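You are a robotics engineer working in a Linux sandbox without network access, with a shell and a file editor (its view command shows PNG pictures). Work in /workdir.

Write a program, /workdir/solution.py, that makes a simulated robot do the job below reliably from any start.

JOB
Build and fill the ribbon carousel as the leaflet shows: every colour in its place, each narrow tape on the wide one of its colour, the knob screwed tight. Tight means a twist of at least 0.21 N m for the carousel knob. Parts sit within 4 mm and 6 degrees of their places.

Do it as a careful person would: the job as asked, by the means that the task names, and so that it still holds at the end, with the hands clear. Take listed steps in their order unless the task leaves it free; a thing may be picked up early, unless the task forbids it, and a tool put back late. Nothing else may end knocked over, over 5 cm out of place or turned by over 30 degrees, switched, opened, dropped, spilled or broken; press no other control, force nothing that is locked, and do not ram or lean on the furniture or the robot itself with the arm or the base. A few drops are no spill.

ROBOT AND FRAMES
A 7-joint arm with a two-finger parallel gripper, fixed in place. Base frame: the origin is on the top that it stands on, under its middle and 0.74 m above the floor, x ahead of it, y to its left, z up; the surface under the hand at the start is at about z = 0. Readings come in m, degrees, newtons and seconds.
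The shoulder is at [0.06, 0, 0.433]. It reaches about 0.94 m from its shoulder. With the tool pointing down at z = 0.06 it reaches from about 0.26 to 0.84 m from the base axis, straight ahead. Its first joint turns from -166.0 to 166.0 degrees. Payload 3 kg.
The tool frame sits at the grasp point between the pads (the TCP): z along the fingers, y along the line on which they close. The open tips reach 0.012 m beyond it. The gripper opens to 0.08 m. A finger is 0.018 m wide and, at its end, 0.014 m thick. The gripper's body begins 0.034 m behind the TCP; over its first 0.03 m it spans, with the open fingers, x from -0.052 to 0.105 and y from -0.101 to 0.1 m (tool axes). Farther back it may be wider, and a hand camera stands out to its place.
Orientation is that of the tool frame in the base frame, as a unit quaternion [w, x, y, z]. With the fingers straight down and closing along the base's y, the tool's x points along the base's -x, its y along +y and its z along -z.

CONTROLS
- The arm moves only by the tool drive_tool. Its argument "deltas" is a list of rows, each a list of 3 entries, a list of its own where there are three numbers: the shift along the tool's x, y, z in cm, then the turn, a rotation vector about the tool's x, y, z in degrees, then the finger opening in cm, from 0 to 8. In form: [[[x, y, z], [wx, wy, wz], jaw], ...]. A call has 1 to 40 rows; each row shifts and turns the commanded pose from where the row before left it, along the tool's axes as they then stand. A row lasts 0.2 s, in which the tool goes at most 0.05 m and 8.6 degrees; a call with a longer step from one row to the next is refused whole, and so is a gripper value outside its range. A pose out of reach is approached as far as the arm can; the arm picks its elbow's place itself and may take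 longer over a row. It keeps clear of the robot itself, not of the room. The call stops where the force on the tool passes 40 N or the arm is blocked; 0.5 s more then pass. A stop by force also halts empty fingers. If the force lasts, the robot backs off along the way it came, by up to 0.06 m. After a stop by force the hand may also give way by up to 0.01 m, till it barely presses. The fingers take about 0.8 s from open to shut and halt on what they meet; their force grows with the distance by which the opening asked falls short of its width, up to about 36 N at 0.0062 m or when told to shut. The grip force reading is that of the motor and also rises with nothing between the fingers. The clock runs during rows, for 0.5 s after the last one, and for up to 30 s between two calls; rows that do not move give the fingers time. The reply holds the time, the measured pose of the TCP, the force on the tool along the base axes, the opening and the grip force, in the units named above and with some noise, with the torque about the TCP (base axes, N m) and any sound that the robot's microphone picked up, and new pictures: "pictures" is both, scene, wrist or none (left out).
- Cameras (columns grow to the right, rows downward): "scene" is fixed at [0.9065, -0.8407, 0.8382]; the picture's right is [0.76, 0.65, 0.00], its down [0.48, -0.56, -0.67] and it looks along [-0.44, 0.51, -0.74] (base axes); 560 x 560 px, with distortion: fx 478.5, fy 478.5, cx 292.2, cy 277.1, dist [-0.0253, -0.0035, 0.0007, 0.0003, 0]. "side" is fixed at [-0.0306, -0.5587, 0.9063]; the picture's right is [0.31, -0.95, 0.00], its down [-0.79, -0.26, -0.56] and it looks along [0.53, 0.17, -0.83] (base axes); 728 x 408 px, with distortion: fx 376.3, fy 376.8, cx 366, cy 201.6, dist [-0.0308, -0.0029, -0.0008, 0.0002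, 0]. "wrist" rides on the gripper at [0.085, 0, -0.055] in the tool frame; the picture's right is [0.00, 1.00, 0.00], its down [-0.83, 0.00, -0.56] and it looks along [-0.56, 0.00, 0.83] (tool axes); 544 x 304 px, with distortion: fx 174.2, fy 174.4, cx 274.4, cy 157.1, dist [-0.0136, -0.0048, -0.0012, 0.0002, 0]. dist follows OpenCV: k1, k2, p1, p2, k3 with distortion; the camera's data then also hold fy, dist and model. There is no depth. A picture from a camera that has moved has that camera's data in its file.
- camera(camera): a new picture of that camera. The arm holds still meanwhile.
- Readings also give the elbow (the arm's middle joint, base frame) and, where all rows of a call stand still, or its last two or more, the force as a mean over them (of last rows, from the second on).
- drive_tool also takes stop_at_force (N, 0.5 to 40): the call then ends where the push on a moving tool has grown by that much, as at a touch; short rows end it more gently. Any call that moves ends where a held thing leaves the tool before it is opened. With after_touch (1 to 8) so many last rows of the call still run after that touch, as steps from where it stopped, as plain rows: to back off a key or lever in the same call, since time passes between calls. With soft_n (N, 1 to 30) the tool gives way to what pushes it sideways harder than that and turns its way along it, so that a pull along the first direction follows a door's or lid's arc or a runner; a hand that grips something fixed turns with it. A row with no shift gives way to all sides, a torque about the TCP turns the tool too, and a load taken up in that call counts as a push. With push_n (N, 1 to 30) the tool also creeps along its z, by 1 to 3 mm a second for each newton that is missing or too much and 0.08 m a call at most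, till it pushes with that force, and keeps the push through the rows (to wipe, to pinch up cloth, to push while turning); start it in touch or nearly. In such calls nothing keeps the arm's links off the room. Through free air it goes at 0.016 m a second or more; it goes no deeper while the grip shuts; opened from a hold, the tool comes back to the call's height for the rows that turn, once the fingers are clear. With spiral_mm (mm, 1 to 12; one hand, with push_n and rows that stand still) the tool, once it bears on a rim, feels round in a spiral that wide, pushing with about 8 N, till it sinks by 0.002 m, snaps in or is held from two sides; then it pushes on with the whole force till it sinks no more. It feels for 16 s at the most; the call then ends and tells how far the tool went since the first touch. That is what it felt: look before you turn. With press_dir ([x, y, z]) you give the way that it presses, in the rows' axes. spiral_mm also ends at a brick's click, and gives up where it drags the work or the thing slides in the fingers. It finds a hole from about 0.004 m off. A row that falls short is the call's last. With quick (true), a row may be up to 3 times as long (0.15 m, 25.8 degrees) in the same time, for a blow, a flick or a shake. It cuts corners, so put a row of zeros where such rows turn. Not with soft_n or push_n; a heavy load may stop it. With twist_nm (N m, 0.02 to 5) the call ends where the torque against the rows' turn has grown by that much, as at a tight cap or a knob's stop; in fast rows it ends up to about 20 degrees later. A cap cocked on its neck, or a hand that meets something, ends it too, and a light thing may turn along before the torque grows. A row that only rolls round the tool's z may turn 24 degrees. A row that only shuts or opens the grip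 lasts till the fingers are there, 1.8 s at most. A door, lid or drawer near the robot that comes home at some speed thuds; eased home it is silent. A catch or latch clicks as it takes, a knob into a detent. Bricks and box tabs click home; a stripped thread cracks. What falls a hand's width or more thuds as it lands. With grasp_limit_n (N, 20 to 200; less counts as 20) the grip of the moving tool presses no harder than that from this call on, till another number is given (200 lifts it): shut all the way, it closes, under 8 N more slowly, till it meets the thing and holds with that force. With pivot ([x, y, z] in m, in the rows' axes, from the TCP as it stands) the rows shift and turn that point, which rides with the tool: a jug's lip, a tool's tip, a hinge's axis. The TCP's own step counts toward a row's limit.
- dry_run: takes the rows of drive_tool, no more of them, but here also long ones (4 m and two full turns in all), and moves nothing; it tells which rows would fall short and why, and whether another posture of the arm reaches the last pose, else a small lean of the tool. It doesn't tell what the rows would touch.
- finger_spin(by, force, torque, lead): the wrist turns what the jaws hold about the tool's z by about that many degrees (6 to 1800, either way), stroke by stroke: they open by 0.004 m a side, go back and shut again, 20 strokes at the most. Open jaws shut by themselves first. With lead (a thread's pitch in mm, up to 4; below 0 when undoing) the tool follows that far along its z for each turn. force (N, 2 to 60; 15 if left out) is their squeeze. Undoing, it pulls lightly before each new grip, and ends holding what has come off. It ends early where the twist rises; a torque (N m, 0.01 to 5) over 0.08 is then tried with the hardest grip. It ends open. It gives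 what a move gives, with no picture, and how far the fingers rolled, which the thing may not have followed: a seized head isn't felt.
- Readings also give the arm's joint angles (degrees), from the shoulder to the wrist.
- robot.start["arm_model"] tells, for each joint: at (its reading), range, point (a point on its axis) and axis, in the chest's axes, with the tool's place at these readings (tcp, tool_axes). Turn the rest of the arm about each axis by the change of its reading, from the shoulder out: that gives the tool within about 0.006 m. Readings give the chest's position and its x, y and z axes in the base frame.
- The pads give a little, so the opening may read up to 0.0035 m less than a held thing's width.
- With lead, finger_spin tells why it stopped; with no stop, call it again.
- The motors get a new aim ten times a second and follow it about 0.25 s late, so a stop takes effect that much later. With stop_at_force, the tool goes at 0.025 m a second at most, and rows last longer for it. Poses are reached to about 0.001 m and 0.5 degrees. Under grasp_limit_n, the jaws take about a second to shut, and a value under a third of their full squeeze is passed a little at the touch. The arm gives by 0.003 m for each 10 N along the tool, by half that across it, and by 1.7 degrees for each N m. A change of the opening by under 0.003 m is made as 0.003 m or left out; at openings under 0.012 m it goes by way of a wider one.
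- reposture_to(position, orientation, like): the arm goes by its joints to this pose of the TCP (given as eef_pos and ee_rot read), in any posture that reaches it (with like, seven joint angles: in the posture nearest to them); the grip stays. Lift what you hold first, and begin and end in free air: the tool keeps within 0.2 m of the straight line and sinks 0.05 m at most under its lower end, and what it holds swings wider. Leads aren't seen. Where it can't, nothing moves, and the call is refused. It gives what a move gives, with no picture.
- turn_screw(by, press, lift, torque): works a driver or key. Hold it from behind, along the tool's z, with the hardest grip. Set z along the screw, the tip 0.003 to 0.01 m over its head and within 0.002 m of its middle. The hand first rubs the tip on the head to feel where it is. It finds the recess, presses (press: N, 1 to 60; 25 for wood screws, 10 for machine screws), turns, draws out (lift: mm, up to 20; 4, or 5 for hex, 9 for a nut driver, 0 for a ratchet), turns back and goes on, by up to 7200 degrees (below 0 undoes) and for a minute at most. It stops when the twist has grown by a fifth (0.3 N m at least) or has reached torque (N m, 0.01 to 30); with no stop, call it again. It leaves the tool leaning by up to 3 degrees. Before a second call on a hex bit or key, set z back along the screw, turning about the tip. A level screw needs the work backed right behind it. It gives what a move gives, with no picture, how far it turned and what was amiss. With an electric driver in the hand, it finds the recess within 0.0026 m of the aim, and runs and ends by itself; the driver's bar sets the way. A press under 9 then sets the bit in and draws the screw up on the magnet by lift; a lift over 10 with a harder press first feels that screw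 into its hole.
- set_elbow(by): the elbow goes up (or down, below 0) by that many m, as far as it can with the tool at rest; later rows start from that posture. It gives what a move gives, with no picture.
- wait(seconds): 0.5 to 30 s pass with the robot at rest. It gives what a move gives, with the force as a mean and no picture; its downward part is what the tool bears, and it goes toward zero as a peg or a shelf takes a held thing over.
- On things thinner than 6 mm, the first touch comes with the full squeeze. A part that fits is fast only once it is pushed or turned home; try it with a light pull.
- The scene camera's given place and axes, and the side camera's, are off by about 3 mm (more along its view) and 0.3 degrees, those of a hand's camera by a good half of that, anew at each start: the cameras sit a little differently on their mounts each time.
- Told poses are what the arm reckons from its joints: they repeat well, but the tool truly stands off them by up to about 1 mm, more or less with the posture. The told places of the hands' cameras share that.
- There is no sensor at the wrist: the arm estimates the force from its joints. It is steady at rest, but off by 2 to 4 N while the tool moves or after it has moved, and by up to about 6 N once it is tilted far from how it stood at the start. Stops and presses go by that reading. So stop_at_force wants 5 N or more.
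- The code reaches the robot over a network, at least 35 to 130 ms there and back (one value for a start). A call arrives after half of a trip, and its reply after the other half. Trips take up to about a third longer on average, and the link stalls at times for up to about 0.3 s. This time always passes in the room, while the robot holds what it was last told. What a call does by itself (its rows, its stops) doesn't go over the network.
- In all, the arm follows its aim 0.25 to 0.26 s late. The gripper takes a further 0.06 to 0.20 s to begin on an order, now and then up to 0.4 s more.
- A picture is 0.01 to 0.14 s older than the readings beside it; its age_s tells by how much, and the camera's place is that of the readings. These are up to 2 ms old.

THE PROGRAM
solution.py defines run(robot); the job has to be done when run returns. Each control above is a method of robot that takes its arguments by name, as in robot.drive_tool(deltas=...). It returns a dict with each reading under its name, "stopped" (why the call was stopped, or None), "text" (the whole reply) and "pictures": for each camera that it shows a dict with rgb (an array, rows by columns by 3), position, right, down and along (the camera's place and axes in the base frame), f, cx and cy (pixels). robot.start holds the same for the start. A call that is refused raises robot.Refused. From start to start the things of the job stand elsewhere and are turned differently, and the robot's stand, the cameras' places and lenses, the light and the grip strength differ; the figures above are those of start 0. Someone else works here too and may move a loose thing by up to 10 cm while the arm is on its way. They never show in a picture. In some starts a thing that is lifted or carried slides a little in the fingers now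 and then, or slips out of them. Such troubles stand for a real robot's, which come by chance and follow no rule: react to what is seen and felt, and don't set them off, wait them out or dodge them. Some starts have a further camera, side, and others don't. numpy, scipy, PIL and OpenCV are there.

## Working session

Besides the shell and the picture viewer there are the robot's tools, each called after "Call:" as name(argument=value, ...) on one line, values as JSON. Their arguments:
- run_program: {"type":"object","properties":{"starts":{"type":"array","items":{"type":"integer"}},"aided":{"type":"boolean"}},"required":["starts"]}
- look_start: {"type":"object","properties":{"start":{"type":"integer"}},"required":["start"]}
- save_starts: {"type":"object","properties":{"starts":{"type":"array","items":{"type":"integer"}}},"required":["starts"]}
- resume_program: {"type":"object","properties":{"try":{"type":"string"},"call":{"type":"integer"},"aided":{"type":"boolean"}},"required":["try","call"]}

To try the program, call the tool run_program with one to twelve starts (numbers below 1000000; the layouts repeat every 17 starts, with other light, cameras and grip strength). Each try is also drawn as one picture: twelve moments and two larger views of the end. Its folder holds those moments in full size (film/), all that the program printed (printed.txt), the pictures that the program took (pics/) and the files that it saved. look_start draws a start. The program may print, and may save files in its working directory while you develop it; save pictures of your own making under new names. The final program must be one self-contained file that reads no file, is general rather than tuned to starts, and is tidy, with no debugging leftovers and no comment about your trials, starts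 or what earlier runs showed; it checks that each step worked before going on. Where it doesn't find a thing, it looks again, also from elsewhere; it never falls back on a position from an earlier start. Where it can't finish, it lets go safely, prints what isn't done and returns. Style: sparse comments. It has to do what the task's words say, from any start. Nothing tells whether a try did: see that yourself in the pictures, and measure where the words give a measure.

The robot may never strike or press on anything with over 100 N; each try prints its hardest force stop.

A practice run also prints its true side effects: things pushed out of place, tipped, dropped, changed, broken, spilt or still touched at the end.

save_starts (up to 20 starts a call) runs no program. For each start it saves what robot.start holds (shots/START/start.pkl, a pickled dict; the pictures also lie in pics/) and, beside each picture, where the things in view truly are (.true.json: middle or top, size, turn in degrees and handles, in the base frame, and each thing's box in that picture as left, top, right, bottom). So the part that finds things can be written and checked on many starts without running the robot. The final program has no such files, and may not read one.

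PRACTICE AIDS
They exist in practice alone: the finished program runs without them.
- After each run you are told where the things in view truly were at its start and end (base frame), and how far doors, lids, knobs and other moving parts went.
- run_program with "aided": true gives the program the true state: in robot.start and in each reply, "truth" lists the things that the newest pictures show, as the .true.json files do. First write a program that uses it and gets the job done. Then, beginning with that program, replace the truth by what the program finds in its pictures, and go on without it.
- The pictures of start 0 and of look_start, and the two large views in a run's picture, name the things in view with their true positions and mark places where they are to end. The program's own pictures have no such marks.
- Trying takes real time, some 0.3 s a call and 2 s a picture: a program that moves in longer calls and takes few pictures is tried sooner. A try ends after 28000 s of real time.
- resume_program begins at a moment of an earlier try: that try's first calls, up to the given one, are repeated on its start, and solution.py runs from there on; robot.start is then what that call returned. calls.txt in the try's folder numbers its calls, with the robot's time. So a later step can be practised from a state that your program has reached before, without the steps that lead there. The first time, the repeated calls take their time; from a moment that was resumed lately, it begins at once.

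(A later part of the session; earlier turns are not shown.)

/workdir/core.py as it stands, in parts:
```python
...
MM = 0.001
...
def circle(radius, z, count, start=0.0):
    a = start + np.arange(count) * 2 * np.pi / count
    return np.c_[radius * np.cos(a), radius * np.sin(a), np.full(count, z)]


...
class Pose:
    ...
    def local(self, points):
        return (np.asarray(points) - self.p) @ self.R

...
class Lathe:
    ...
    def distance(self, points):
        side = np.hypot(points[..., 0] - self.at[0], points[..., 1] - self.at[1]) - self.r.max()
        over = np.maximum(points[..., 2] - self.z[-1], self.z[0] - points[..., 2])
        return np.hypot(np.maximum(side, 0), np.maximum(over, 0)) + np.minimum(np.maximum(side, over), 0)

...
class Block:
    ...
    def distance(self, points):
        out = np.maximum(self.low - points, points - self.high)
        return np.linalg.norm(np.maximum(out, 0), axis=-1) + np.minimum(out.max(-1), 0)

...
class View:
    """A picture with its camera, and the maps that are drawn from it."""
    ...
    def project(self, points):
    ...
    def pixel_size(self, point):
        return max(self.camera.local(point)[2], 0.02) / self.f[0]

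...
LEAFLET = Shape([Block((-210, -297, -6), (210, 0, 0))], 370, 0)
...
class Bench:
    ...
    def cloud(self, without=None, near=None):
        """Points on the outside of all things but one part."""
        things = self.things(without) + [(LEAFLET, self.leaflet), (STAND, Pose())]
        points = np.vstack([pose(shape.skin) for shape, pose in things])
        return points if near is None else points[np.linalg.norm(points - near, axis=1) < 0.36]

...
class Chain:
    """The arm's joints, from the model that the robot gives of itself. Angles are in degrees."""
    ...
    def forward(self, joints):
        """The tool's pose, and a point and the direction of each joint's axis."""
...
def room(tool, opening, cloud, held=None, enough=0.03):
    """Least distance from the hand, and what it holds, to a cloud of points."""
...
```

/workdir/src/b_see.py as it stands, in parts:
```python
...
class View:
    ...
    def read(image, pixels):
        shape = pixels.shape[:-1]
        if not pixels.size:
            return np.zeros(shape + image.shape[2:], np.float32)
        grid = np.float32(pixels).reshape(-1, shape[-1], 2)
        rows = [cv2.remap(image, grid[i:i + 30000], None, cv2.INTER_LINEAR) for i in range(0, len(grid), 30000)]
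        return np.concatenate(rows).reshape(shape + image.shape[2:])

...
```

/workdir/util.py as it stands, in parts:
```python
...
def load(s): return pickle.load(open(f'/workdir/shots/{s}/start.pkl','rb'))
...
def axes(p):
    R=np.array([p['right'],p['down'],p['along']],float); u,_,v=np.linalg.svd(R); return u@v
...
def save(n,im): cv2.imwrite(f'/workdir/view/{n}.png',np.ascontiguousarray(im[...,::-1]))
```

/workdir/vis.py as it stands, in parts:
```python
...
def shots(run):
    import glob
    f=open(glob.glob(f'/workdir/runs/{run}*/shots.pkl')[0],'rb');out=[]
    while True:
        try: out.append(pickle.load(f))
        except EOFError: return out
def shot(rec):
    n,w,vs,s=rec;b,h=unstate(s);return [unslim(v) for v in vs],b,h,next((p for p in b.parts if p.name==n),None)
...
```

Call:
run_program(starts=[0,10,9,4])

```text
start 0: the program ran to its end; ended at 523 s after 346 calls; force stops 2, the hardest at 40 N; side effects: none; picture: runs/019_start0/film.png
truly, at the start (base frame, m): spool dowel middle [0.393, -0.478, 0.038], turned 0.0 degrees; ribbon spool middle [0.31, -0.268, 0.022], turned 0.0 degrees; spool dowel middle [0.438, -0.478, 0.038], turned 0.0 degrees; ribbon spool middle [0.591, -0.438, 0.022], turned -89.0 degrees; spool dowel middle [0.483, -0.478, 0.038], turned 0.0 degrees; ribbon spool middle [0.61, -0.268, 0.022], turned 0.0 degrees; spool dowel middle [0.528, -0.478, 0.038], turned 0.0 degrees; ribbon spool middle [0.31, -0.358, 0.022], turned 0.0 degrees; carousel deck middle [0.17, -0.303, 0.035], turned 0.0 degrees; wide washi tape roll middle [0.708, -0.362, 0.022], turned 95.0 degrees; narrow washi tape roll middle [0.336, -0.547, 0.015], turned 96.0 degrees; wide washi tape roll middle [0.151, -0.467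, 0.022], turned 151.0 degrees; narrow washi tape roll middle [0.854, -0.263, 0.013], turned 19.0 degrees; wide washi tape roll middle [0.69, -0.241, 0.022], turned -79.0 degrees; narrow washi tape roll middle [0.785, -0.204, 0.014], turned 4.0 degrees; wide washi tape roll middle [0.755, -0.479, 0.022], turned 29.0 degrees
truly, at the end (base frame, m): spool dowel middle [0.521, -0.324, 0.044], turned 1.0 degrees; ribbon spool middle [0.521, -0.325, 0.044], turned 179.0 degrees; spool dowel middle [0.459, -0.261, 0.044], turned -178.0 degrees; ribbon spool middle [0.458, -0.261, 0.044], turned -138.0 degrees; spool dowel middle [0.397, -0.323, 0.044], turned 6.0 degrees; ribbon spool middle [0.397, -0.324, 0.044], turned -31.0 degrees; spool dowel middle [0.458, -0.385, 0.044], turned 127.0 degrees; ribbon spool middle [0.458, -0.386, 0.044], turned 10.0 degrees; carousel deck middle [0.459, -0.324, 0.089], turned 1.0 degrees; wide washi tape roll middle [0.497, -0.285, 0.082], turned 57.0 degrees; narrow washi tape roll middle [0.497, -0.285, 0.102], turned 46.0 degrees; wide washi tape roll middle [0.42, -0.286, 0.082], turned 73.0 degrees; narrow washi tape roll middle [0.421, -0.287, 0.102], turned -81.0 degrees; wide washi tape roll middle [0.421, -0.362, 0.082], turned -99.0 degrees; narrow washi tape roll middle [0.422, -0.362, 0.102], turned 5.0 degrees; wide washi tape roll middle [0.497, -0.36, 0.082], turned 150.0 degrees
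sleeve: the hand was held up; trying again
sleeve: the hand was held up; trying again
sleeve: the arm did not get through; trying again
sleeve: the arm did not get through; trying again
sleeve: no way to take the sleeve; trying again
sleeve: no way to take the sleeve; trying again
sleeve: no way to take the sleeve; trying again
Stopped: the sleeve could not be mounted.
Not done: sleeve, knob.

start 10: the program ran to its end; ended at 335 s after 241 calls; force stops 0; side effects: none; picture: runs/019_start10/film.png
truly, at the start (base frame, m): spool dowel middle [0.428, -0.457, 0.038], turned 90.0 degrees; ribbon spool middle [0.253, -0.538, 0.022], turned 16.0 degrees; spool dowel middle [0.428, -0.412, 0.038], turned 90.0 degrees; ribbon spool middle [0.465, -0.169, 0.022], turned -71.0 degrees; spool dowel middle [0.428, -0.367, 0.038], turned 90.0 degrees; ribbon spool middle [0.218, -0.24, 0.022], turned 90.0 degrees; spool dowel middle [0.428, -0.322, 0.038], turned 90.0 degrees; ribbon spool middle [0.486, -0.62, 0.022], turned 34.0 degrees; carousel deck middle [0.253, -0.68, 0.035], turned 90.0 degrees; wide washi tape roll middle [0.479, -0.327, 0.022], turned -42.0 degrees; narrow washi tape roll middle [0.401, -0.548, 0.017], turned 140.0 degrees; wide washi tape roll middle [0.506, -0.48, 0.018], turned 137.0 degrees; narrow washi tape roll middle [0.218, -0.16, 0.017], turned 90.0 degrees; wide washi tape roll middle [0.352, -0.173, 0.022], turned 148.0 degrees; narrow washi tape roll middle [0.28, -0.107, 0.017], turned 177.0 degrees; wide washi tape roll middle [0.216, 0.0, 0.019], turned 15.0 degrees
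truly, at the end (base frame, m): spool dowel middle [0.273, -0.328, 0.044], turned -92.0 degrees; ribbon spool middle [0.272, -0.327, 0.044], turned -95.0 degrees; spool dowel middle [0.211, -0.39, 0.044], turned 122.0 degrees; ribbon spool middle [0.21, -0.39, 0.044], turned -102.0 degrees; spool dowel middle [0.273, -0.452, 0.044], turned -180.0 degrees; ribbon spool middle [0.273, -0.452, 0.044], turned -80.0 degrees; spool dowel middle [0.336, -0.39, 0.044], turned -83.0 degrees; ribbon spool middle [0.336, -0.39, 0.044], turned 33.0 degrees; carousel deck middle [0.273, -0.39, 0.089], turned 90.0 degrees; wide washi tape roll middle [0.479, -0.327, 0.022], turned -42.0 degrees; narrow washi tape roll middle [0.401, -0.548, 0.017], turned 140.0 degrees; wide washi tape roll middle [0.506, -0.48, 0.018], turned 137.0 degrees; narrow washi tape roll middle [0.218, -0.16, 0.017], turned 90.0 degrees; wide washi tape roll middle [0.352, -0.173, 0.022], turned 148.0 degrees; narrow washi tape roll middle [0.28, -0.107, 0.017], turned 177.0 degrees; wide washi tape roll middle [0.216, 0.0, 0.019], turned 15.0 degrees
wide green tape: the arm did not get through; trying again
wide green tape: the arm did not get through; trying again
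wide green tape: the arm did not get through; trying again
wide green tape: the arm did not get through; trying again
wide green tape: the arm did not get through; trying again
wide green tape: the arm did not get through; trying again
wide green tape: the arm did not get through; trying again
Stopped: the wide green tape could not be mounted.
Not done: wide green tape, wide yellow tape, wide blue tape, wide pink tape, narrow green tape, narrow yellow tape, narrow blue tape, narrow pink tape, sleeve, knob.

start 9: the program ran to its end; ended at 737 s after 352 calls; force stops 1, the hardest at 40 N; side effects: none; picture: runs/019_start9/film.png
truly, at the start (base frame, m): spool dowel middle [0.545, -0.06, 0.038], turned 45.0 degrees; ribbon spool middle [0.609, -0.076, 0.022], turned -76.0 degrees; spool dowel middle [0.577, -0.029, 0.038], turned 45.0 degrees; ribbon spool middle [0.614, 0.178, 0.022], turned 45.0 degrees; spool dowel middle [0.608, 0.003, 0.038], turned 45.0 degrees; ribbon spool middle [0.55, 0.242, 0.022], turned 45.0 degrees; spool dowel middle [0.64, 0.035, 0.038], turned 45.0 degrees; ribbon spool middle [0.496, -0.075, 0.022], turned 46.0 degrees; carousel deck middle [0.264, -0.094, 0.035], turned 45.0 degrees; wide washi tape roll middle [0.687, 0.359, 0.022], turned 86.0 degrees; narrow washi tape roll middle [0.39, -0.252, 0.017], turned -154.0 degrees; wide washi tape roll middle [0.392, -0.004, 0.022], turned 168.0 degrees; narrow washi tape roll middle [0.744, 0.075, 0.017], turned -117.0 degrees; wide washi tape roll middle [0.575, 0.367, 0.018], turned 12.0 degrees; narrow washi tape roll middle [0.791, 0.34, 0.014], turned -148.0 degrees; wide washi tape roll middle [0.828, 0.261, 0.022], turned 80.0 degrees
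truly, at the end (base frame, m): spool dowel middle [0.526, 0.141, 0.044], turned 50.0 degrees; ribbon spool middle [0.527, 0.142, 0.044], turned 140.0 degrees; spool dowel middle [0.439, 0.141, 0.044], turned -49.0 degrees; ribbon spool middle [0.438, 0.14, 0.044], turned -49.0 degrees; spool dowel middle [0.44, 0.053, 0.044], turned 53.0 degrees; ribbon spool middle [0.44, 0.052, 0.044], turned 11.0 degrees; spool dowel middle [0.527, 0.053, 0.044], turned 173.0 degrees; ribbon spool middle [0.528, 0.053, 0.044], turned 101.0 degrees; carousel deck middle [0.483, 0.097, 0.088], turned 47.0 degrees; wide washi tape roll middle [0.481, 0.152, 0.081], turned 53.0 degrees; narrow washi tape roll middle [0.481, 0.152, 0.101], turned 112.0 degrees; wide washi tape roll middle [0.429, 0.095, 0.081], turned 136.0 degrees; narrow washi tape roll middle [0.429, 0.095, 0.101], turned 100.0 degrees; wide washi tape roll middle [0.485, 0.043, 0.082], turned 0.0 degrees; narrow washi tape roll middle [0.486, 0.044, 0.102], turned -67.0 degrees; wide washi tape roll middle [0.537, 0.099, 0.081], turned -163.0 degrees
The carousel is built and its knob is tight.

start 4: the program ran to its end; ended at 711 s after 358 calls; force stops 0; side effects: none; picture: runs/019_start4/film.png
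truly, at the start (base frame, m): spool dowel middle [0.428, -0.458, 0.038], turned 90.0 degrees; ribbon spool middle [0.194, -0.547, 0.022], turned -147.0 degrees; spool dowel middle [0.428, -0.413, 0.038], turned 90.0 degrees; ribbon spool middle [0.486, -0.373, 0.022], turned 117.0 degrees; spool dowel middle [0.428, -0.368, 0.038], turned 90.0 degrees; ribbon spool middle [0.481, -0.27, 0.022], turned -18.0 degrees; spool dowel middle [0.428, -0.323, 0.038], turned 90.0 degrees; ribbon spool middle [0.308, -0.54, 0.022], turned 90.0 degrees; carousel deck middle [0.253, -0.68, 0.035], turned 90.0 degrees; wide washi tape roll middle [0.353, -0.243, 0.022], turned 13.0 degrees; narrow washi tape roll middle [0.4, -0.597, 0.017], turned -14.0 degrees; wide washi tape roll middle [0.399, -0.692, 0.022], turned -53.0 degrees; narrow washi tape roll middle [0.187, -0.166, 0.017], turned -59.0 degrees; wide washi tape roll middle [0.262, -0.012, 0.022], turned 70.0 degrees; narrow washi tape roll middle [0.487, -0.16, 0.017], turned -28.0 degrees; wide washi tape roll middle [0.406, -0.128, 0.022], turned 147.0 degrees
truly, at the end (base frame, m): spool dowel middle [0.272, -0.328, 0.044], turned -62.0 degrees; ribbon spool middle [0.271, -0.328, 0.044], turned 104.0 degrees; spool dowel middle [0.211, -0.391, 0.044], turned 87.0 degrees; ribbon spool middle [0.211, -0.392, 0.044], turned -3.0 degrees; spool dowel middle [0.273, -0.452, 0.044], turned -171.0 degrees; ribbon spool middle [0.273, -0.452, 0.044], turned -58.0 degrees; spool dowel middle [0.334, -0.39, 0.044], turned 140.0 degrees; ribbon spool middle [0.335, -0.39, 0.044], turned 120.0 degrees; carousel deck middle [0.273, -0.391, 0.088], turned 92.0 degrees; wide washi tape roll middle [0.234, -0.353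, 0.081], turned -15.0 degrees; narrow washi tape roll middle [0.234, -0.354, 0.101], turned -91.0 degrees; wide washi tape roll middle [0.236, -0.429, 0.081], turned -51.0 degrees; narrow washi tape roll middle [0.237, -0.429, 0.101], turned -107.0 degrees; wide washi tape roll middle [0.312, -0.427, 0.082], turned 52.0 degrees; narrow washi tape roll middle [0.312, -0.426, 0.102], turned -116.0 degrees; wide washi tape roll middle [0.309, -0.351, 0.081], turned 120.0 degrees
The carousel is built and its knob is tight.
```

```bash
cd /workdir; echo "-- 0"; sed -n '/== sleeve/,$p' runs/019_start0/log.txt | cut -c1-230 | head -48; echo "-- 10"; sed -n '/== wide green/,$p' runs/019_start10/log.txt | cut -c1-260 | head -10; echo "-- 9";  grep -B4 -A3 "SHORT" runs/019_start9/log.txt | cut -c1-200; for s in 9 4; do sed -n '/== knob/,$p' runs/019_start$s/log.txt | grep "gap\|spun\|wring\|tight\|after\|spiral"| cut -c1-130;  grep -A12 "== deck" runs/019_start$s/log.txt | grep "gap\|spiral"| cut -c1-80; done
```

```text
-- 0
== sleeve call 301 t 474.8
 grasp sleeve 8.306 [-0.0, -0.59, -0.81] -90.117
route 2 [[0.593, -0.468, 0.175], [0.567, -0.509, 0.079]] [-21.0, 61.0, -28.0, 93.0, -37.0, 11.0, -86.0]
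  spot sleeve 0.624 [0.5, -0.09, -0.03] [0.5671, -0.5784, 0.011] 89.741
 grasp sleeve 7.686 [0.0, -0.57, -0.82] -89.999
   SHORT [1.49, 17.13, 26.38] stopped in row 1: the arm was blocked; the commanded pose is now the measured one [-22.0, 63.0, -27.0, 90.0, -36.0, 11.0, -87.0] 
TROUBLE the hand was held up [0.5686, -0.5188, 0.0695] 0.036
  spot sleeve 0.595 [-0.11, -0.85, 1.24] [0.567, -0.5793, 0.0122] 94.974
== sleeve call 309 t 485.9
 grasp sleeve 7.899 [-0.01, -0.64, -0.77] -90.761
route 1 [[0.568, -0.505, 0.075]] [-16.0, 63.0, -32.0, 93.0, -41.0, 10.0, -77.0]
  spot sleeve 0.636 [-0.5, 0.39, -0.42] [0.5665, -0.5789, 0.0118] 94.027
 grasp sleeve 7.871 [-0.01, -0.63, -0.78] -90.853
   SHORT [1.73, 27.22, 33.02] stopped in row 1: the arm was blocked; the commanded pose is now the measured one [-17.0, 64.0, -32.0, 93.0, -40.0, 10.0, -78.0] 
TROUBLE the hand was held up [0.5689, -0.5069, 0.0737] 0.036
  spot sleeve 0.612 [-0.02, -1.44, 1.68] [0.5665, -0.5803, 0.0135] 100.439
== sleeve call 316 t 492.0
 grasp sleeve 10.694 [-0.02, -0.71, -0.7] -91.218
route 1 [[0.568, -0.498, 0.071]] [-10.0, 67.0, -39.0, 94.0, -46.0, 10.0, -66.0]
route 1 [[0.568, -0.498, 0.071]] [-10.0, 67.0, -39.0, 94.0, -46.0, 10.0, -66.0]
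route 1 [[0.568, -0.498, 0.071]] [-10.0, 67.0, -39.0, 94.0, -46.0, 10.0, -66.0]
TROUBLE the arm did not get through [0.5685, -0.4973, 0.106] 0.036
  spot sleeve 0.567 [4.78, -0.71, 1.09] [0.5713, -0.5811, 0.0146] 104.408
== sleeve call 326 t 502.6
 grasp sleeve 13.035 [-0.0, -0.76, -0.65] -90.175
route 1 [[0.572, -0.495, 0.066]] [-5.0, 71.0, -44.0, 93.0, -48.0, 8.0, -59.0]
route 1 [[0.572, -0.495, 0.066]] [-5.0, 71.0, -44.0, 93.0, -48.0, 8.0, -59.0]
route 1 [[0.572, -0.495, 0.066]] [-5.0, 71.0, -44.0, 93.0, -48.0, 8.0, -59.0]
TROUBLE the arm did not get through [0.5722, -0.4959, 0.108] 0.036
  spot sleeve 0.544 [-4.57, -0.45, 0.56] [0.5667, -0.5815, 0.0151] 106.714
== sleeve call 336 t 513.3
TROUBLE no way to take the sleeve [0.5725, -0.4584, 0.1401] 0.04
  spot sleeve 0.477 [-0.35, -1.49, 0.81] [0.5663, -0.583, 0.0159] 109.668
== sleeve call 339 t 515.9
TROUBLE no way to take the sleeve [0.5729, -0.4206, 0.1726] 0.044
  spot sleeve 0.408 [-0.6, -2.04, 0.55] [0.5657, -0.585, 0.0165] 111.577
== sleeve call 342 t 518.6
TROUBLE no way to take the sleeve [0.5725, -0.382, 0.2056] 0.048
  spot sleeve 0.44 [6.1, 6.53, -5.7] [0.5718, -0.5785, 0.0108] 89.452
== end call 345 t 521.2
-- 10
== wide green tape call 167 t 270.6
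 grasp wide green tape 6.336 [-0.29, -0.11, -0.95] 19.993
route 2 [[0.234, -0.319, 0.184], [0.24, 0.011, 0.099]] [-26.0, 18.0, 13.0, 172.0, -64.0, 15.0, -147.0]
  spot wide green tape 0.802 [-2.36, -7.2, -3.04] [0.2153, -0.0042, 0.006] 18.539
  twins 0.802 0.507
 grasp wide green tape 7.705 [-0.17, -0.25, -0.95] -23.871
route 1 [[0.229, 0.021, 0.098]] [25.0, 19.0, -25.0, 172.0, -80.0, 7.0, -76.0]
refused it found no way there; nothing moved
   SHORT [-0.48, 0.01, -19.64] None [-29.0, 14.0, 18.0, 174.0, -58.0, 16.0, -153.0]  0.721]
out of reach, approached as far as the arm can: row 1 (row 1: the arm would meet the robot's body; short by 0.005 m and 0.0 degrees)
-- 9
 berth 0.472 -104.654
route 2 [[0.439, 0.053, 0.224], [0.439, 0.053, 0.114]] [9.0, 21.0, -1.0, 156.0, -0.0, 4.0, -67.0]
  held 0.775 [0.1268, 0.5641, 0.3838] [-0.01, 0.59, 0.0]
  base 0.723 [0.86, 0.1, 0.0] 0.949
   SHORT [-0.91, 0.22, 3.18] stopped in row 2: the force on the tool passed its limit at 40 N (the readings are from after the stop); the commanded pose is now the measured one [7.0, 34.0, 0.0, 151.0,
  gap [-0.9079, 0.2197, 0.1837] 0.0
  base 0.633 [0.13, 0.26, 0.0] -0.186
  after 0.802 [-0.8329, 0.0066, 0.0961] 0.09
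  gap [-0.15, 0.04, 9.83] 9.0
  spun False 0.521 6.916 [0.0, -0.0, 0.01]
  spun False 0.557 4.682 [0.0, -0.0, 0.0]
  spun False 0.558 1.959 [0.0, -0.0, 0.0]
  spun True 0.641 1.768 [0.0, -0.0, 0.0]
  wring 0.273 stopped in row 3: the torque grew by the amount asked; the commanded pose is now the measured one [-0.2, 0.01, -0.38
  tight True
  wring None None [-0.16, 0.02, 0.03] 23.6
  after 0.59 [-0.2794, -0.4972, 0.3087] 0.043
  gap [-0.03, 0.01, 22.8] 26.033
  gap [-0.08, 0.0, 12.14] 9.0
  spun False 0.691 7.473 [-0.0, -0.0, 0.01]
  spun False 0.671 5.05 [-0.0, -0.0, 0.01]
  spun False 0.676 2.304 [-0.0, -0.0, 0.0]
  spun True 0.681 1.515 [-0.0, -0.0, 0.0]
  wring 0.273 stopped in row 3: the torque grew by the amount asked; the commanded pose is now the measured one [-0.13, -0.26, -0.
  tight True
  wring None None [-0.16, 0.01, 0.43] 22.6
  after 0.655 [-0.76, 0.41, 1.45] 0.094
  gap [0.16, 0.08, 81.62] 26.12
  spiral stopped in row 2: it sank and bears again, or is held from two sides; t
```

```bash
cd /workdir; ls runs/019_start0/film runs/019_start10/film; python3 - <<'EOF'
import cv2,glob,numpy as np
a=sorted(glob.glob('runs/019_start0/film/*')); b=sorted(glob.glob('runs/019_start10/film/*'))
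ims=[cv2.imread(f) for f in (a[-4],a[-3],b[-3])]
print([i.shape for i in ims],a[-4],a[-3],b[-3])
h=min(i.shape[0] for i in ims)
cv2.imwrite('view/b.png',np.hstack([cv2.resize(i,None,fx=560/i.shape[0],fy=560/i.shape[0]) for i in ims]))
EOF
```

```text
runs/019_start0/film:
00_0s.png
01_40s.png
02_61s.png
03_85s.png
04_114s.png
05_148s.png
06_184s.png
07_231s.png
08_287s.png
09_357s.png
10_440s.png
11_523s.png

runs/019_start10/film:
00_0s.png
01_21s.png
02_55s.png
03_78s.png
04_96s.png
05_116s.png
06_145s.png
07_174s.png
08_209s.png
09_246s.png
10_297s.png
11_335s.png
[(400, 640, 3), (400, 640, 3), (400, 640, 3)] runs/019_start0/film/08_287s.png runs/019_start0/film/09_357s.png runs/019_start10/film/09_246s.png
```

View /workdir/view/b.png

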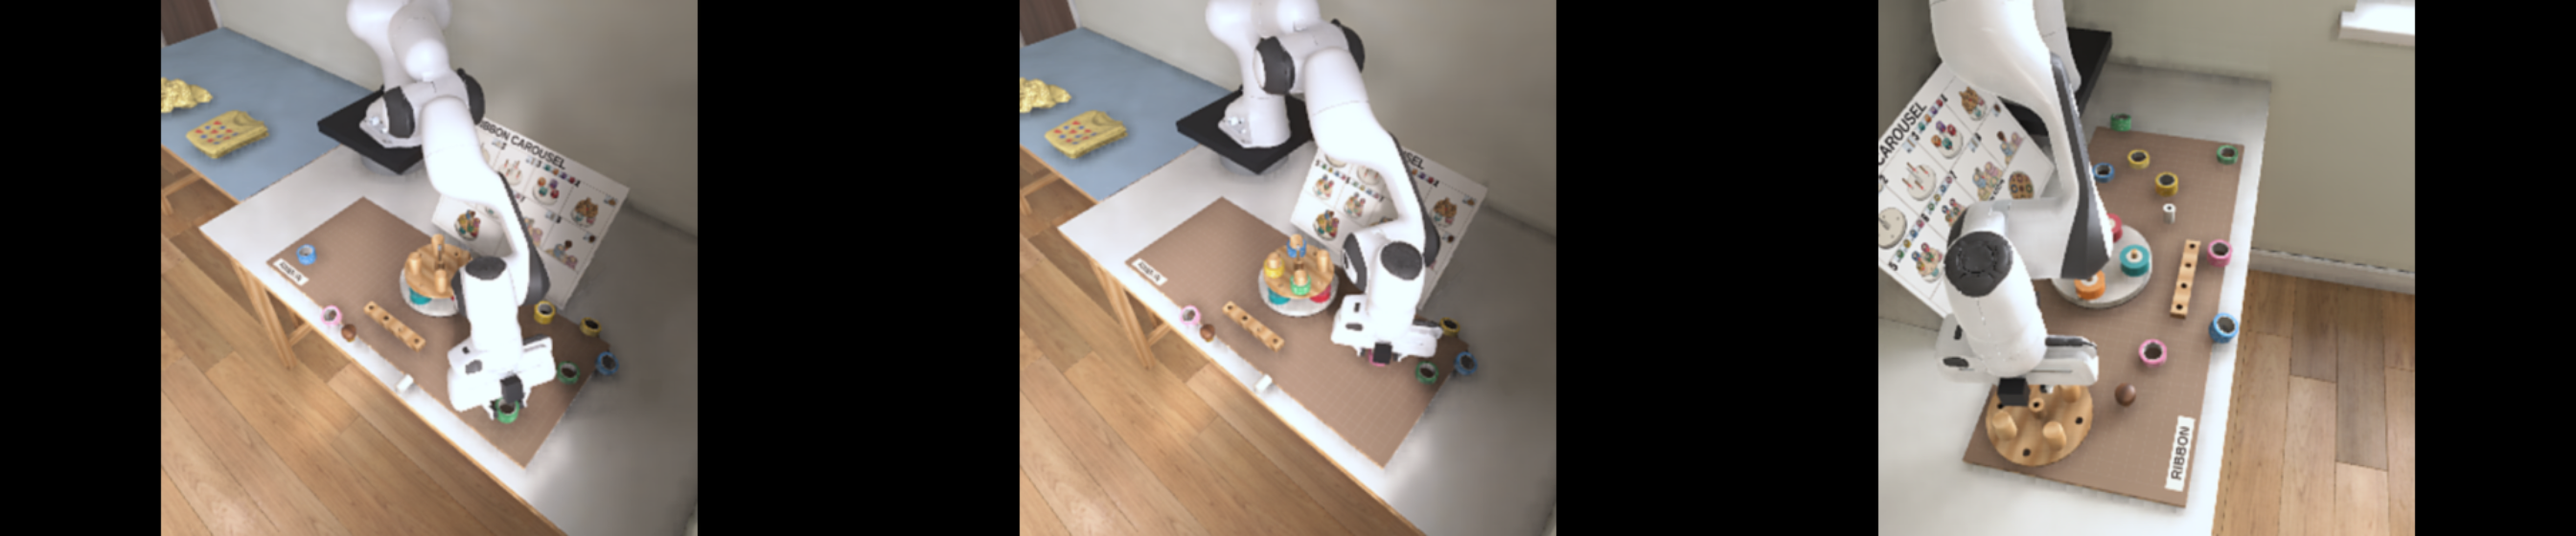

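```bash
cd /workdir; cat > t7.py <<'EOF'
from vis import *
import core
def balls(chain,q):
    _,P,A=chain.forward(np.array(q,float))
    fore=[(P[5]+A[4]*a*MM+A[5]*b*MM,r*MM) for a,b,r in ((0,-80,55),(-60,-88,38),(-110,-80,38),(-160,-55,45),(-210,-10,60),(-270,0,60),(0,0,55))]
    fore+=[(P[6]+A[6]*a*MM,r*MM) for a,r in ((-40,48),(10,48),(60,48))]
    body=[(P[0]+Z*z*MM,r*MM) for z,r in ((-260,70),(-200,62),(-140,62),(-80,62))]+[(P[1]+A[1]*a*MM,.063) for a in (-65,0,65)]+[(P[1]+A[2]*a*MM,.062) for a in (80,140,200)]
    return fore,body
if __name__=='__main__':
    ims=[]
    for s in (0,10):
        st=util.load(s); c=Chain(st)
        if s==0: print(c.points.round(3),c.axes.round(2),c.low,c.high)
        for cam in ('scene','side'):
            if cam not in st['pictures']: continue
            v=View(st['pictures'][cam]); im=np.uint8(v.rgb).copy()
            f,b=balls(c,st['joint angles'])
            for (p,r),col in [(x,(0,255,0)) for x in f]+[(x,(255,0,0)) for x in b]:
                u=v.project(p); cv2.circle(im,(int(u[0]),int(u[1])),int(r/v.pixel_size(p)),col,1)
            ims.append(cv2.copyMakeBorder(im,0,max(0,560-im.shape[0]),0,0,0)[:560])
    util.save('b',np.hstack(ims))
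    c=Chain(util.load(0)); vs,b,h,p=shot(shots('019_start0')[-3]); cloud=b.cloud()
    for q in ([-21,61,-28,93,-37,11,-86],[-22,63,-27,90,-36,11,-87],[-16,63,-32,93,-41,10,-77],[-17,64,-32,93,-40,10,-78],[-10,67,-39,94,-46,10,-66]):
        f,_=balls(c,q); print(q,'leaf',[int((LEAFLET.distance(b.leaflet.local(p))-r)*1000) for p,r in f])
    c=Chain(util.load(10))
    for q in ([-29,14,18,174,-58,16,-153],[-26,18,13,172,-64,15,-147],[25,19,-25,172,-80,7,-76],[-79,15,0,169,0,-4,31],[-28,14,1,162,11,28,2]):
        f,bd=balls(c,q); D=np.array([[np.linalg.norm(p-o)-r-s for o,s in bd] for p,r in f]); tool=c.forward(np.array(q,float))[0]
        print(q,(D.min(1)*1000).astype(int),(D.min(0)*1000).astype(int),'hand',[int(1000*(room(tool,.058,o[None],enough=.2)-s)) for o,s in bd[:5]])
EOF
python3 t7.py
```

```text
[[ 0.06  -0.     0.433]
 [ 0.06  -0.     0.433]
 [-0.014  0.002  0.74 ]
 [ 0.066 -0.002  0.76 ]
 [ 0.4   -0.019  0.553]
 [ 0.4   -0.019  0.553]
 [ 0.487 -0.023  0.446]] [[ 0.    0.    1.  ]
 [ 0.03  1.    0.  ]
 [-0.23  0.01  0.97]
 [ 0.05  1.    0.01]
 [ 0.72 -0.03 -0.69]
 [ 0.05  1.   -0.  ]
 [-0.   -0.   -1.  ]] [-164.  -99. -164.    6. -164.  -33. -209.] [164.  99. 164. 174. 164. 179. 119.]
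[-21, 61, -28, 93, -37, 11, -86] leaf [339, 356, 341, 302, 238, 231, 261, 269, 277, 288]
[-22, 63, -27, 90, -36, 11, -87] leaf [338, 354, 339, 301, 235, 226, 259, 268, 276, 288]
[-16, 63, -32, 93, -41, 10, -77] leaf [321, 335, 319, 280, 216, 209, 246, 245, 256, 270]
[-17, 64, -32, 93, -40, 10, -78] leaf [324, 338, 322, 283, 217, 208, 248, 249, 260, 274]
[-10, 67, -39, 94, -46, 10, -66] leaf [305, 314, 295, 255, 190, 180, 237, 229, 245, 265]
[-29, 14, 18, 174, -58, 16, -153] [139 172 164 130  69  54  70 111  88  74] [ 74  93  72  70 122  94  84  82  68  54] hand [73, 91, 107, 126, 137]
[-26, 18, 13, 172, -64, 15, -147] [147 181 176 140  76  58  76 108  86  74] [ 74  92  76  78 128 106 101  89  72  58] hand [71, 92, 110, 130, 137]
[25, 19, -25, 172, -80, 7, -76] [155 170 164 143  76  58  77  89  70  62] [ 62  84  77  78  88 105 139  90  72  58] hand [50, 62, 76, 91, 122]
[-79, 15, 0, 169, 0, -4, 31] [115 125 124 108  76  64 101 196 189 187] [141 119 102 101 123 123 131  91  76  64] hand [130, 138, 138, 138, 137]
[-28, 14, 1, 162, 11, 28, 2] [145 147 143 120  92  77 148 208 181 160] [160 166 149 145 143 151 162 111  94  77] hand [110, 119, 138, 138, 137]
```

View /workdir/view/b.png

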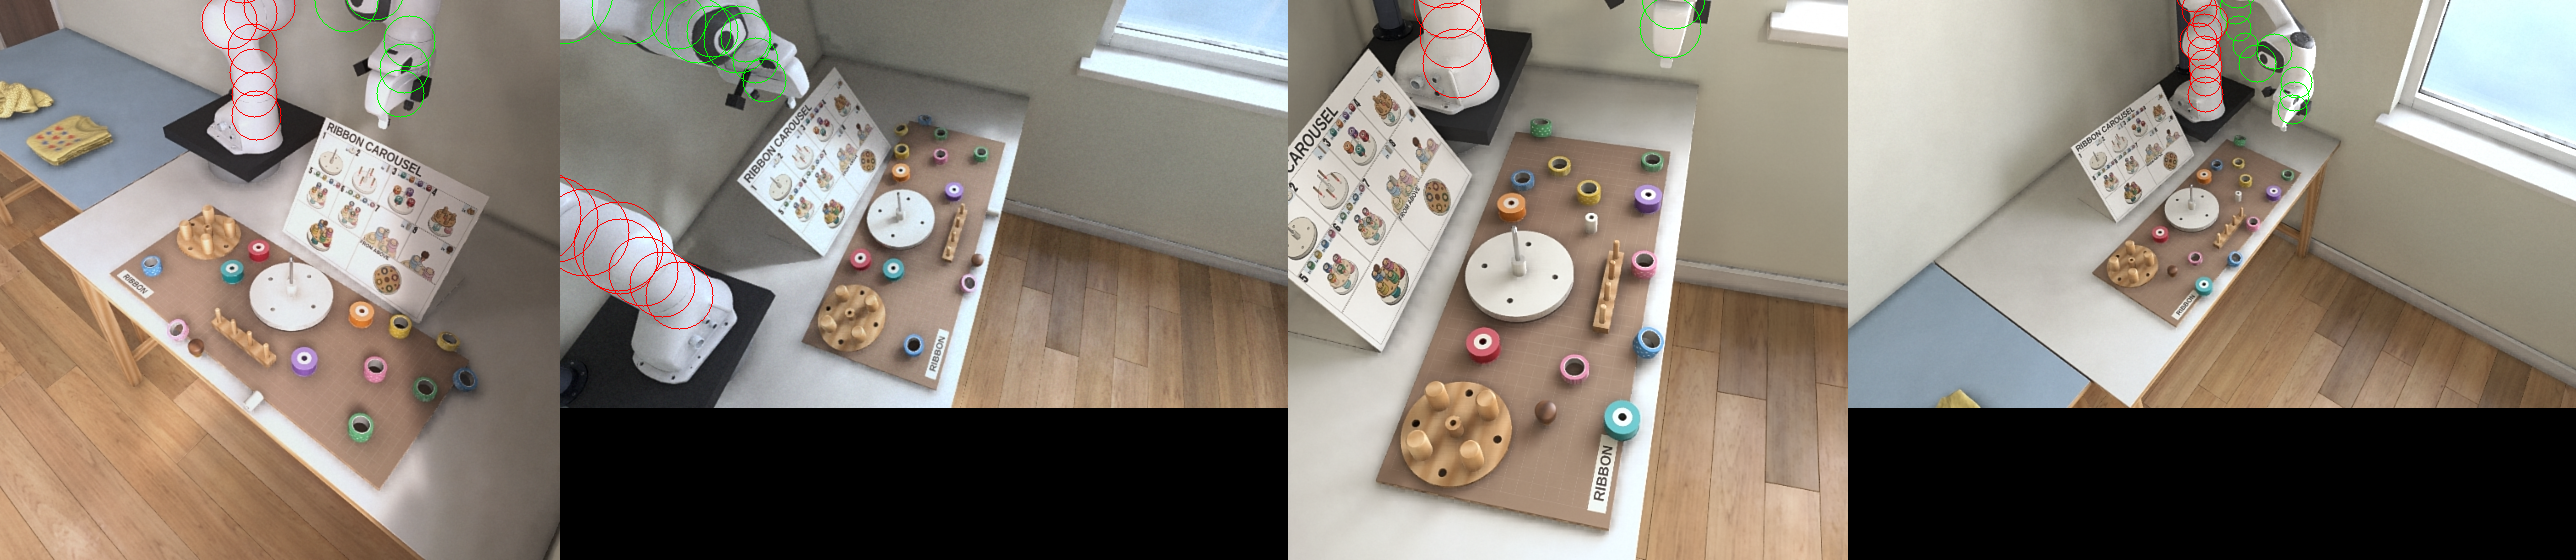

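```bash
cd /workdir; python3 - <<'EOF'
s=open('t7.py').read()
s=s.replace("((0,-80,55),(-60,-88,38),(-110,-80,38),(-160,-55,45),(-210,-10,60),(-270,0,60),(0,0,55))","((0,80,55),(-60,88,38),(-110,80,38),(-160,55,45),(-210,10,60),(-270,0,60),(0,0,55))")
s=s.replace("((-40,48),(10,48),(60,48))","((-140,50),(-85,50),(-30,48))")
s=s.replace("print(q,'leaf',[int((LEAFLET.distance(b.leaflet.local(p))-r)*1000) for p,r in f])","print(q,'cloud',[int((np.linalg.norm(cloud-p,axis=1).min()-r)*1000) for p,r in f])")
s=s.replace("if s==0: print","if 0: print")
open('t7.py','w').write(s)
EOF
python3 t7.py; grep -c refused runs/019_start10/log.txt; grep "refused\|SHORT" -B1 runs/019_start10/log.txt | cut -c1-140 | head -30
```

```text
[-21, 61, -28, 93, -37, 11, -86] cloud [8, 70, 119, 168, 216, 231, 76, 122, 87, 65]
[-22, 63, -27, 90, -36, 11, -87] cloud [1, 60, 109, 157, 205, 226, 72, 118, 84, 66]
[-16, 63, -32, 93, -41, 10, -77] cloud [1, 66, 116, 164, 196, 209, 68, 114, 77, 55]
[-17, 64, -32, 93, -40, 10, -78] cloud [-8, 57, 107, 155, 198, 209, 62, 102, 66, 46]
[-10, 67, -39, 94, -46, 10, -66] cloud [-9, 57, 107, 154, 173, 180, 57, 90, 53, 32]
[-29, 14, 18, 174, -58, 16, -153] [ 12   4  15  38  52  54  70 125 122 107] [87 51 20 12 79 31  4 37 43 54] hand [73, 91, 107, 126, 137]
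[-26, 18, 13, 172, -64, 15, -147] [ 12  18  27  42  58  58  76 133 122 103] [78 44 16 12 76 35 18 39 47 58] hand [71, 92, 110, 130, 137]
[25, 19, -25, 172, -80, 7, -76] [  0  20  28  36  57  58  77 114  99  85] [68 32  3  0 20 23 56 29 41 58] hand [50, 62, 76, 91, 122]
[-79, 15, 0, 169, 0, -4, 31] [115 125 124 108  76  64 101 193 193 195] [141 119 102 101 131 123 123  91  76  64] hand [130, 138, 138, 138, 137]
[-28, 14, 1, 162, 11, 28, 2] [174 178 171 139  96  77 148 246 224 202] [190 170 153 148 167 156 161 115  95  77] hand [110, 119, 138, 138, 137]
21
route 1 [[0.229, 0.021, 0.098]] [25.0, 19.0, -25.0, 172.0, -80.0, 7.0, -76.0]
refused it found no way there; nothing moved
   SHORT [-0.48, 0.01, -19.64] None [-29.0, 14.0, 18.0, 174.0, -58.0, 16.0, -153.0]  0.721]
--
route 1 [[0.229, 0.021, 0.098]] [25.0, 19.0, -25.0, 172.0, -80.0, 7.0, -76.0]
refused it found no way there; nothing moved
   SHORT [-0.48, -0.19, -29.1] None [-32.0, 14.0, 20.0, 174.0, -58.0, 16.0, -152.0] , 0.7211]
--
route 1 [[0.229, 0.021, 0.098]] [25.0, 19.0, -25.0, 172.0, -80.0, 7.0, -76.0]
refused it found no way there; nothing moved
   SHORT [-0.48, -0.09, -30.0] None [-32.0, 14.0, 20.0, 174.0, -58.0, 16.0, -152.0] , 0.7211]
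--
TROUBLE the arm did not get through [0.2398, 0.0112, 0.1105] 0.058
   SHORT [-14.51, -5.19, -47.65] None [-31.0, 14.0, 20.0, 174.0, -59.0, 17.0, -152.0] 9, 0.721]
--
route 1 [[0.228, 0.022, 0.098]] [32.0, 20.0, -29.0, 172.0, -80.0, 6.0, -75.0]
refused it found no way there; nothing moved
   SHORT [0.04, 0.12, -30.13] None [-31.0, 14.0, 20.0, 174.0, -59.0, 17.0, -152.0] 9, 0.721]
--
route 1 [[0.228, 0.022, 0.098]] [32.0, 20.0, -29.0, 172.0, -80.0, 6.0, -75.0]
refused it found no way there; nothing moved
   SHORT [0.04, 0.12, -30.0] None [-31.0, 14.0, 20.0, 174.0, -59.0, 17.0, -152.0] 9, 0.721]
--
route 1 [[0.228, 0.022, 0.098]] [32.0, 20.0, -29.0, 172.0, -80.0, 6.0, -75.0]
refused it found no way there; nothing moved
   SHORT [0.04, 0.12, -30.0] None [-31.0, 14.0, 20.0, 174.0, -59.0, 17.0, -152.0] 39, 0.721]
--
TROUBLE the arm did not get through [0.2403, 0.0114, 0.1103] 0.058
   SHORT [-14.49, -5.19, -47.55] None [-31.0, 14.0, 20.0, 174.0, -59.0, 17.0, -152.0] 9, 0.721]
--
```

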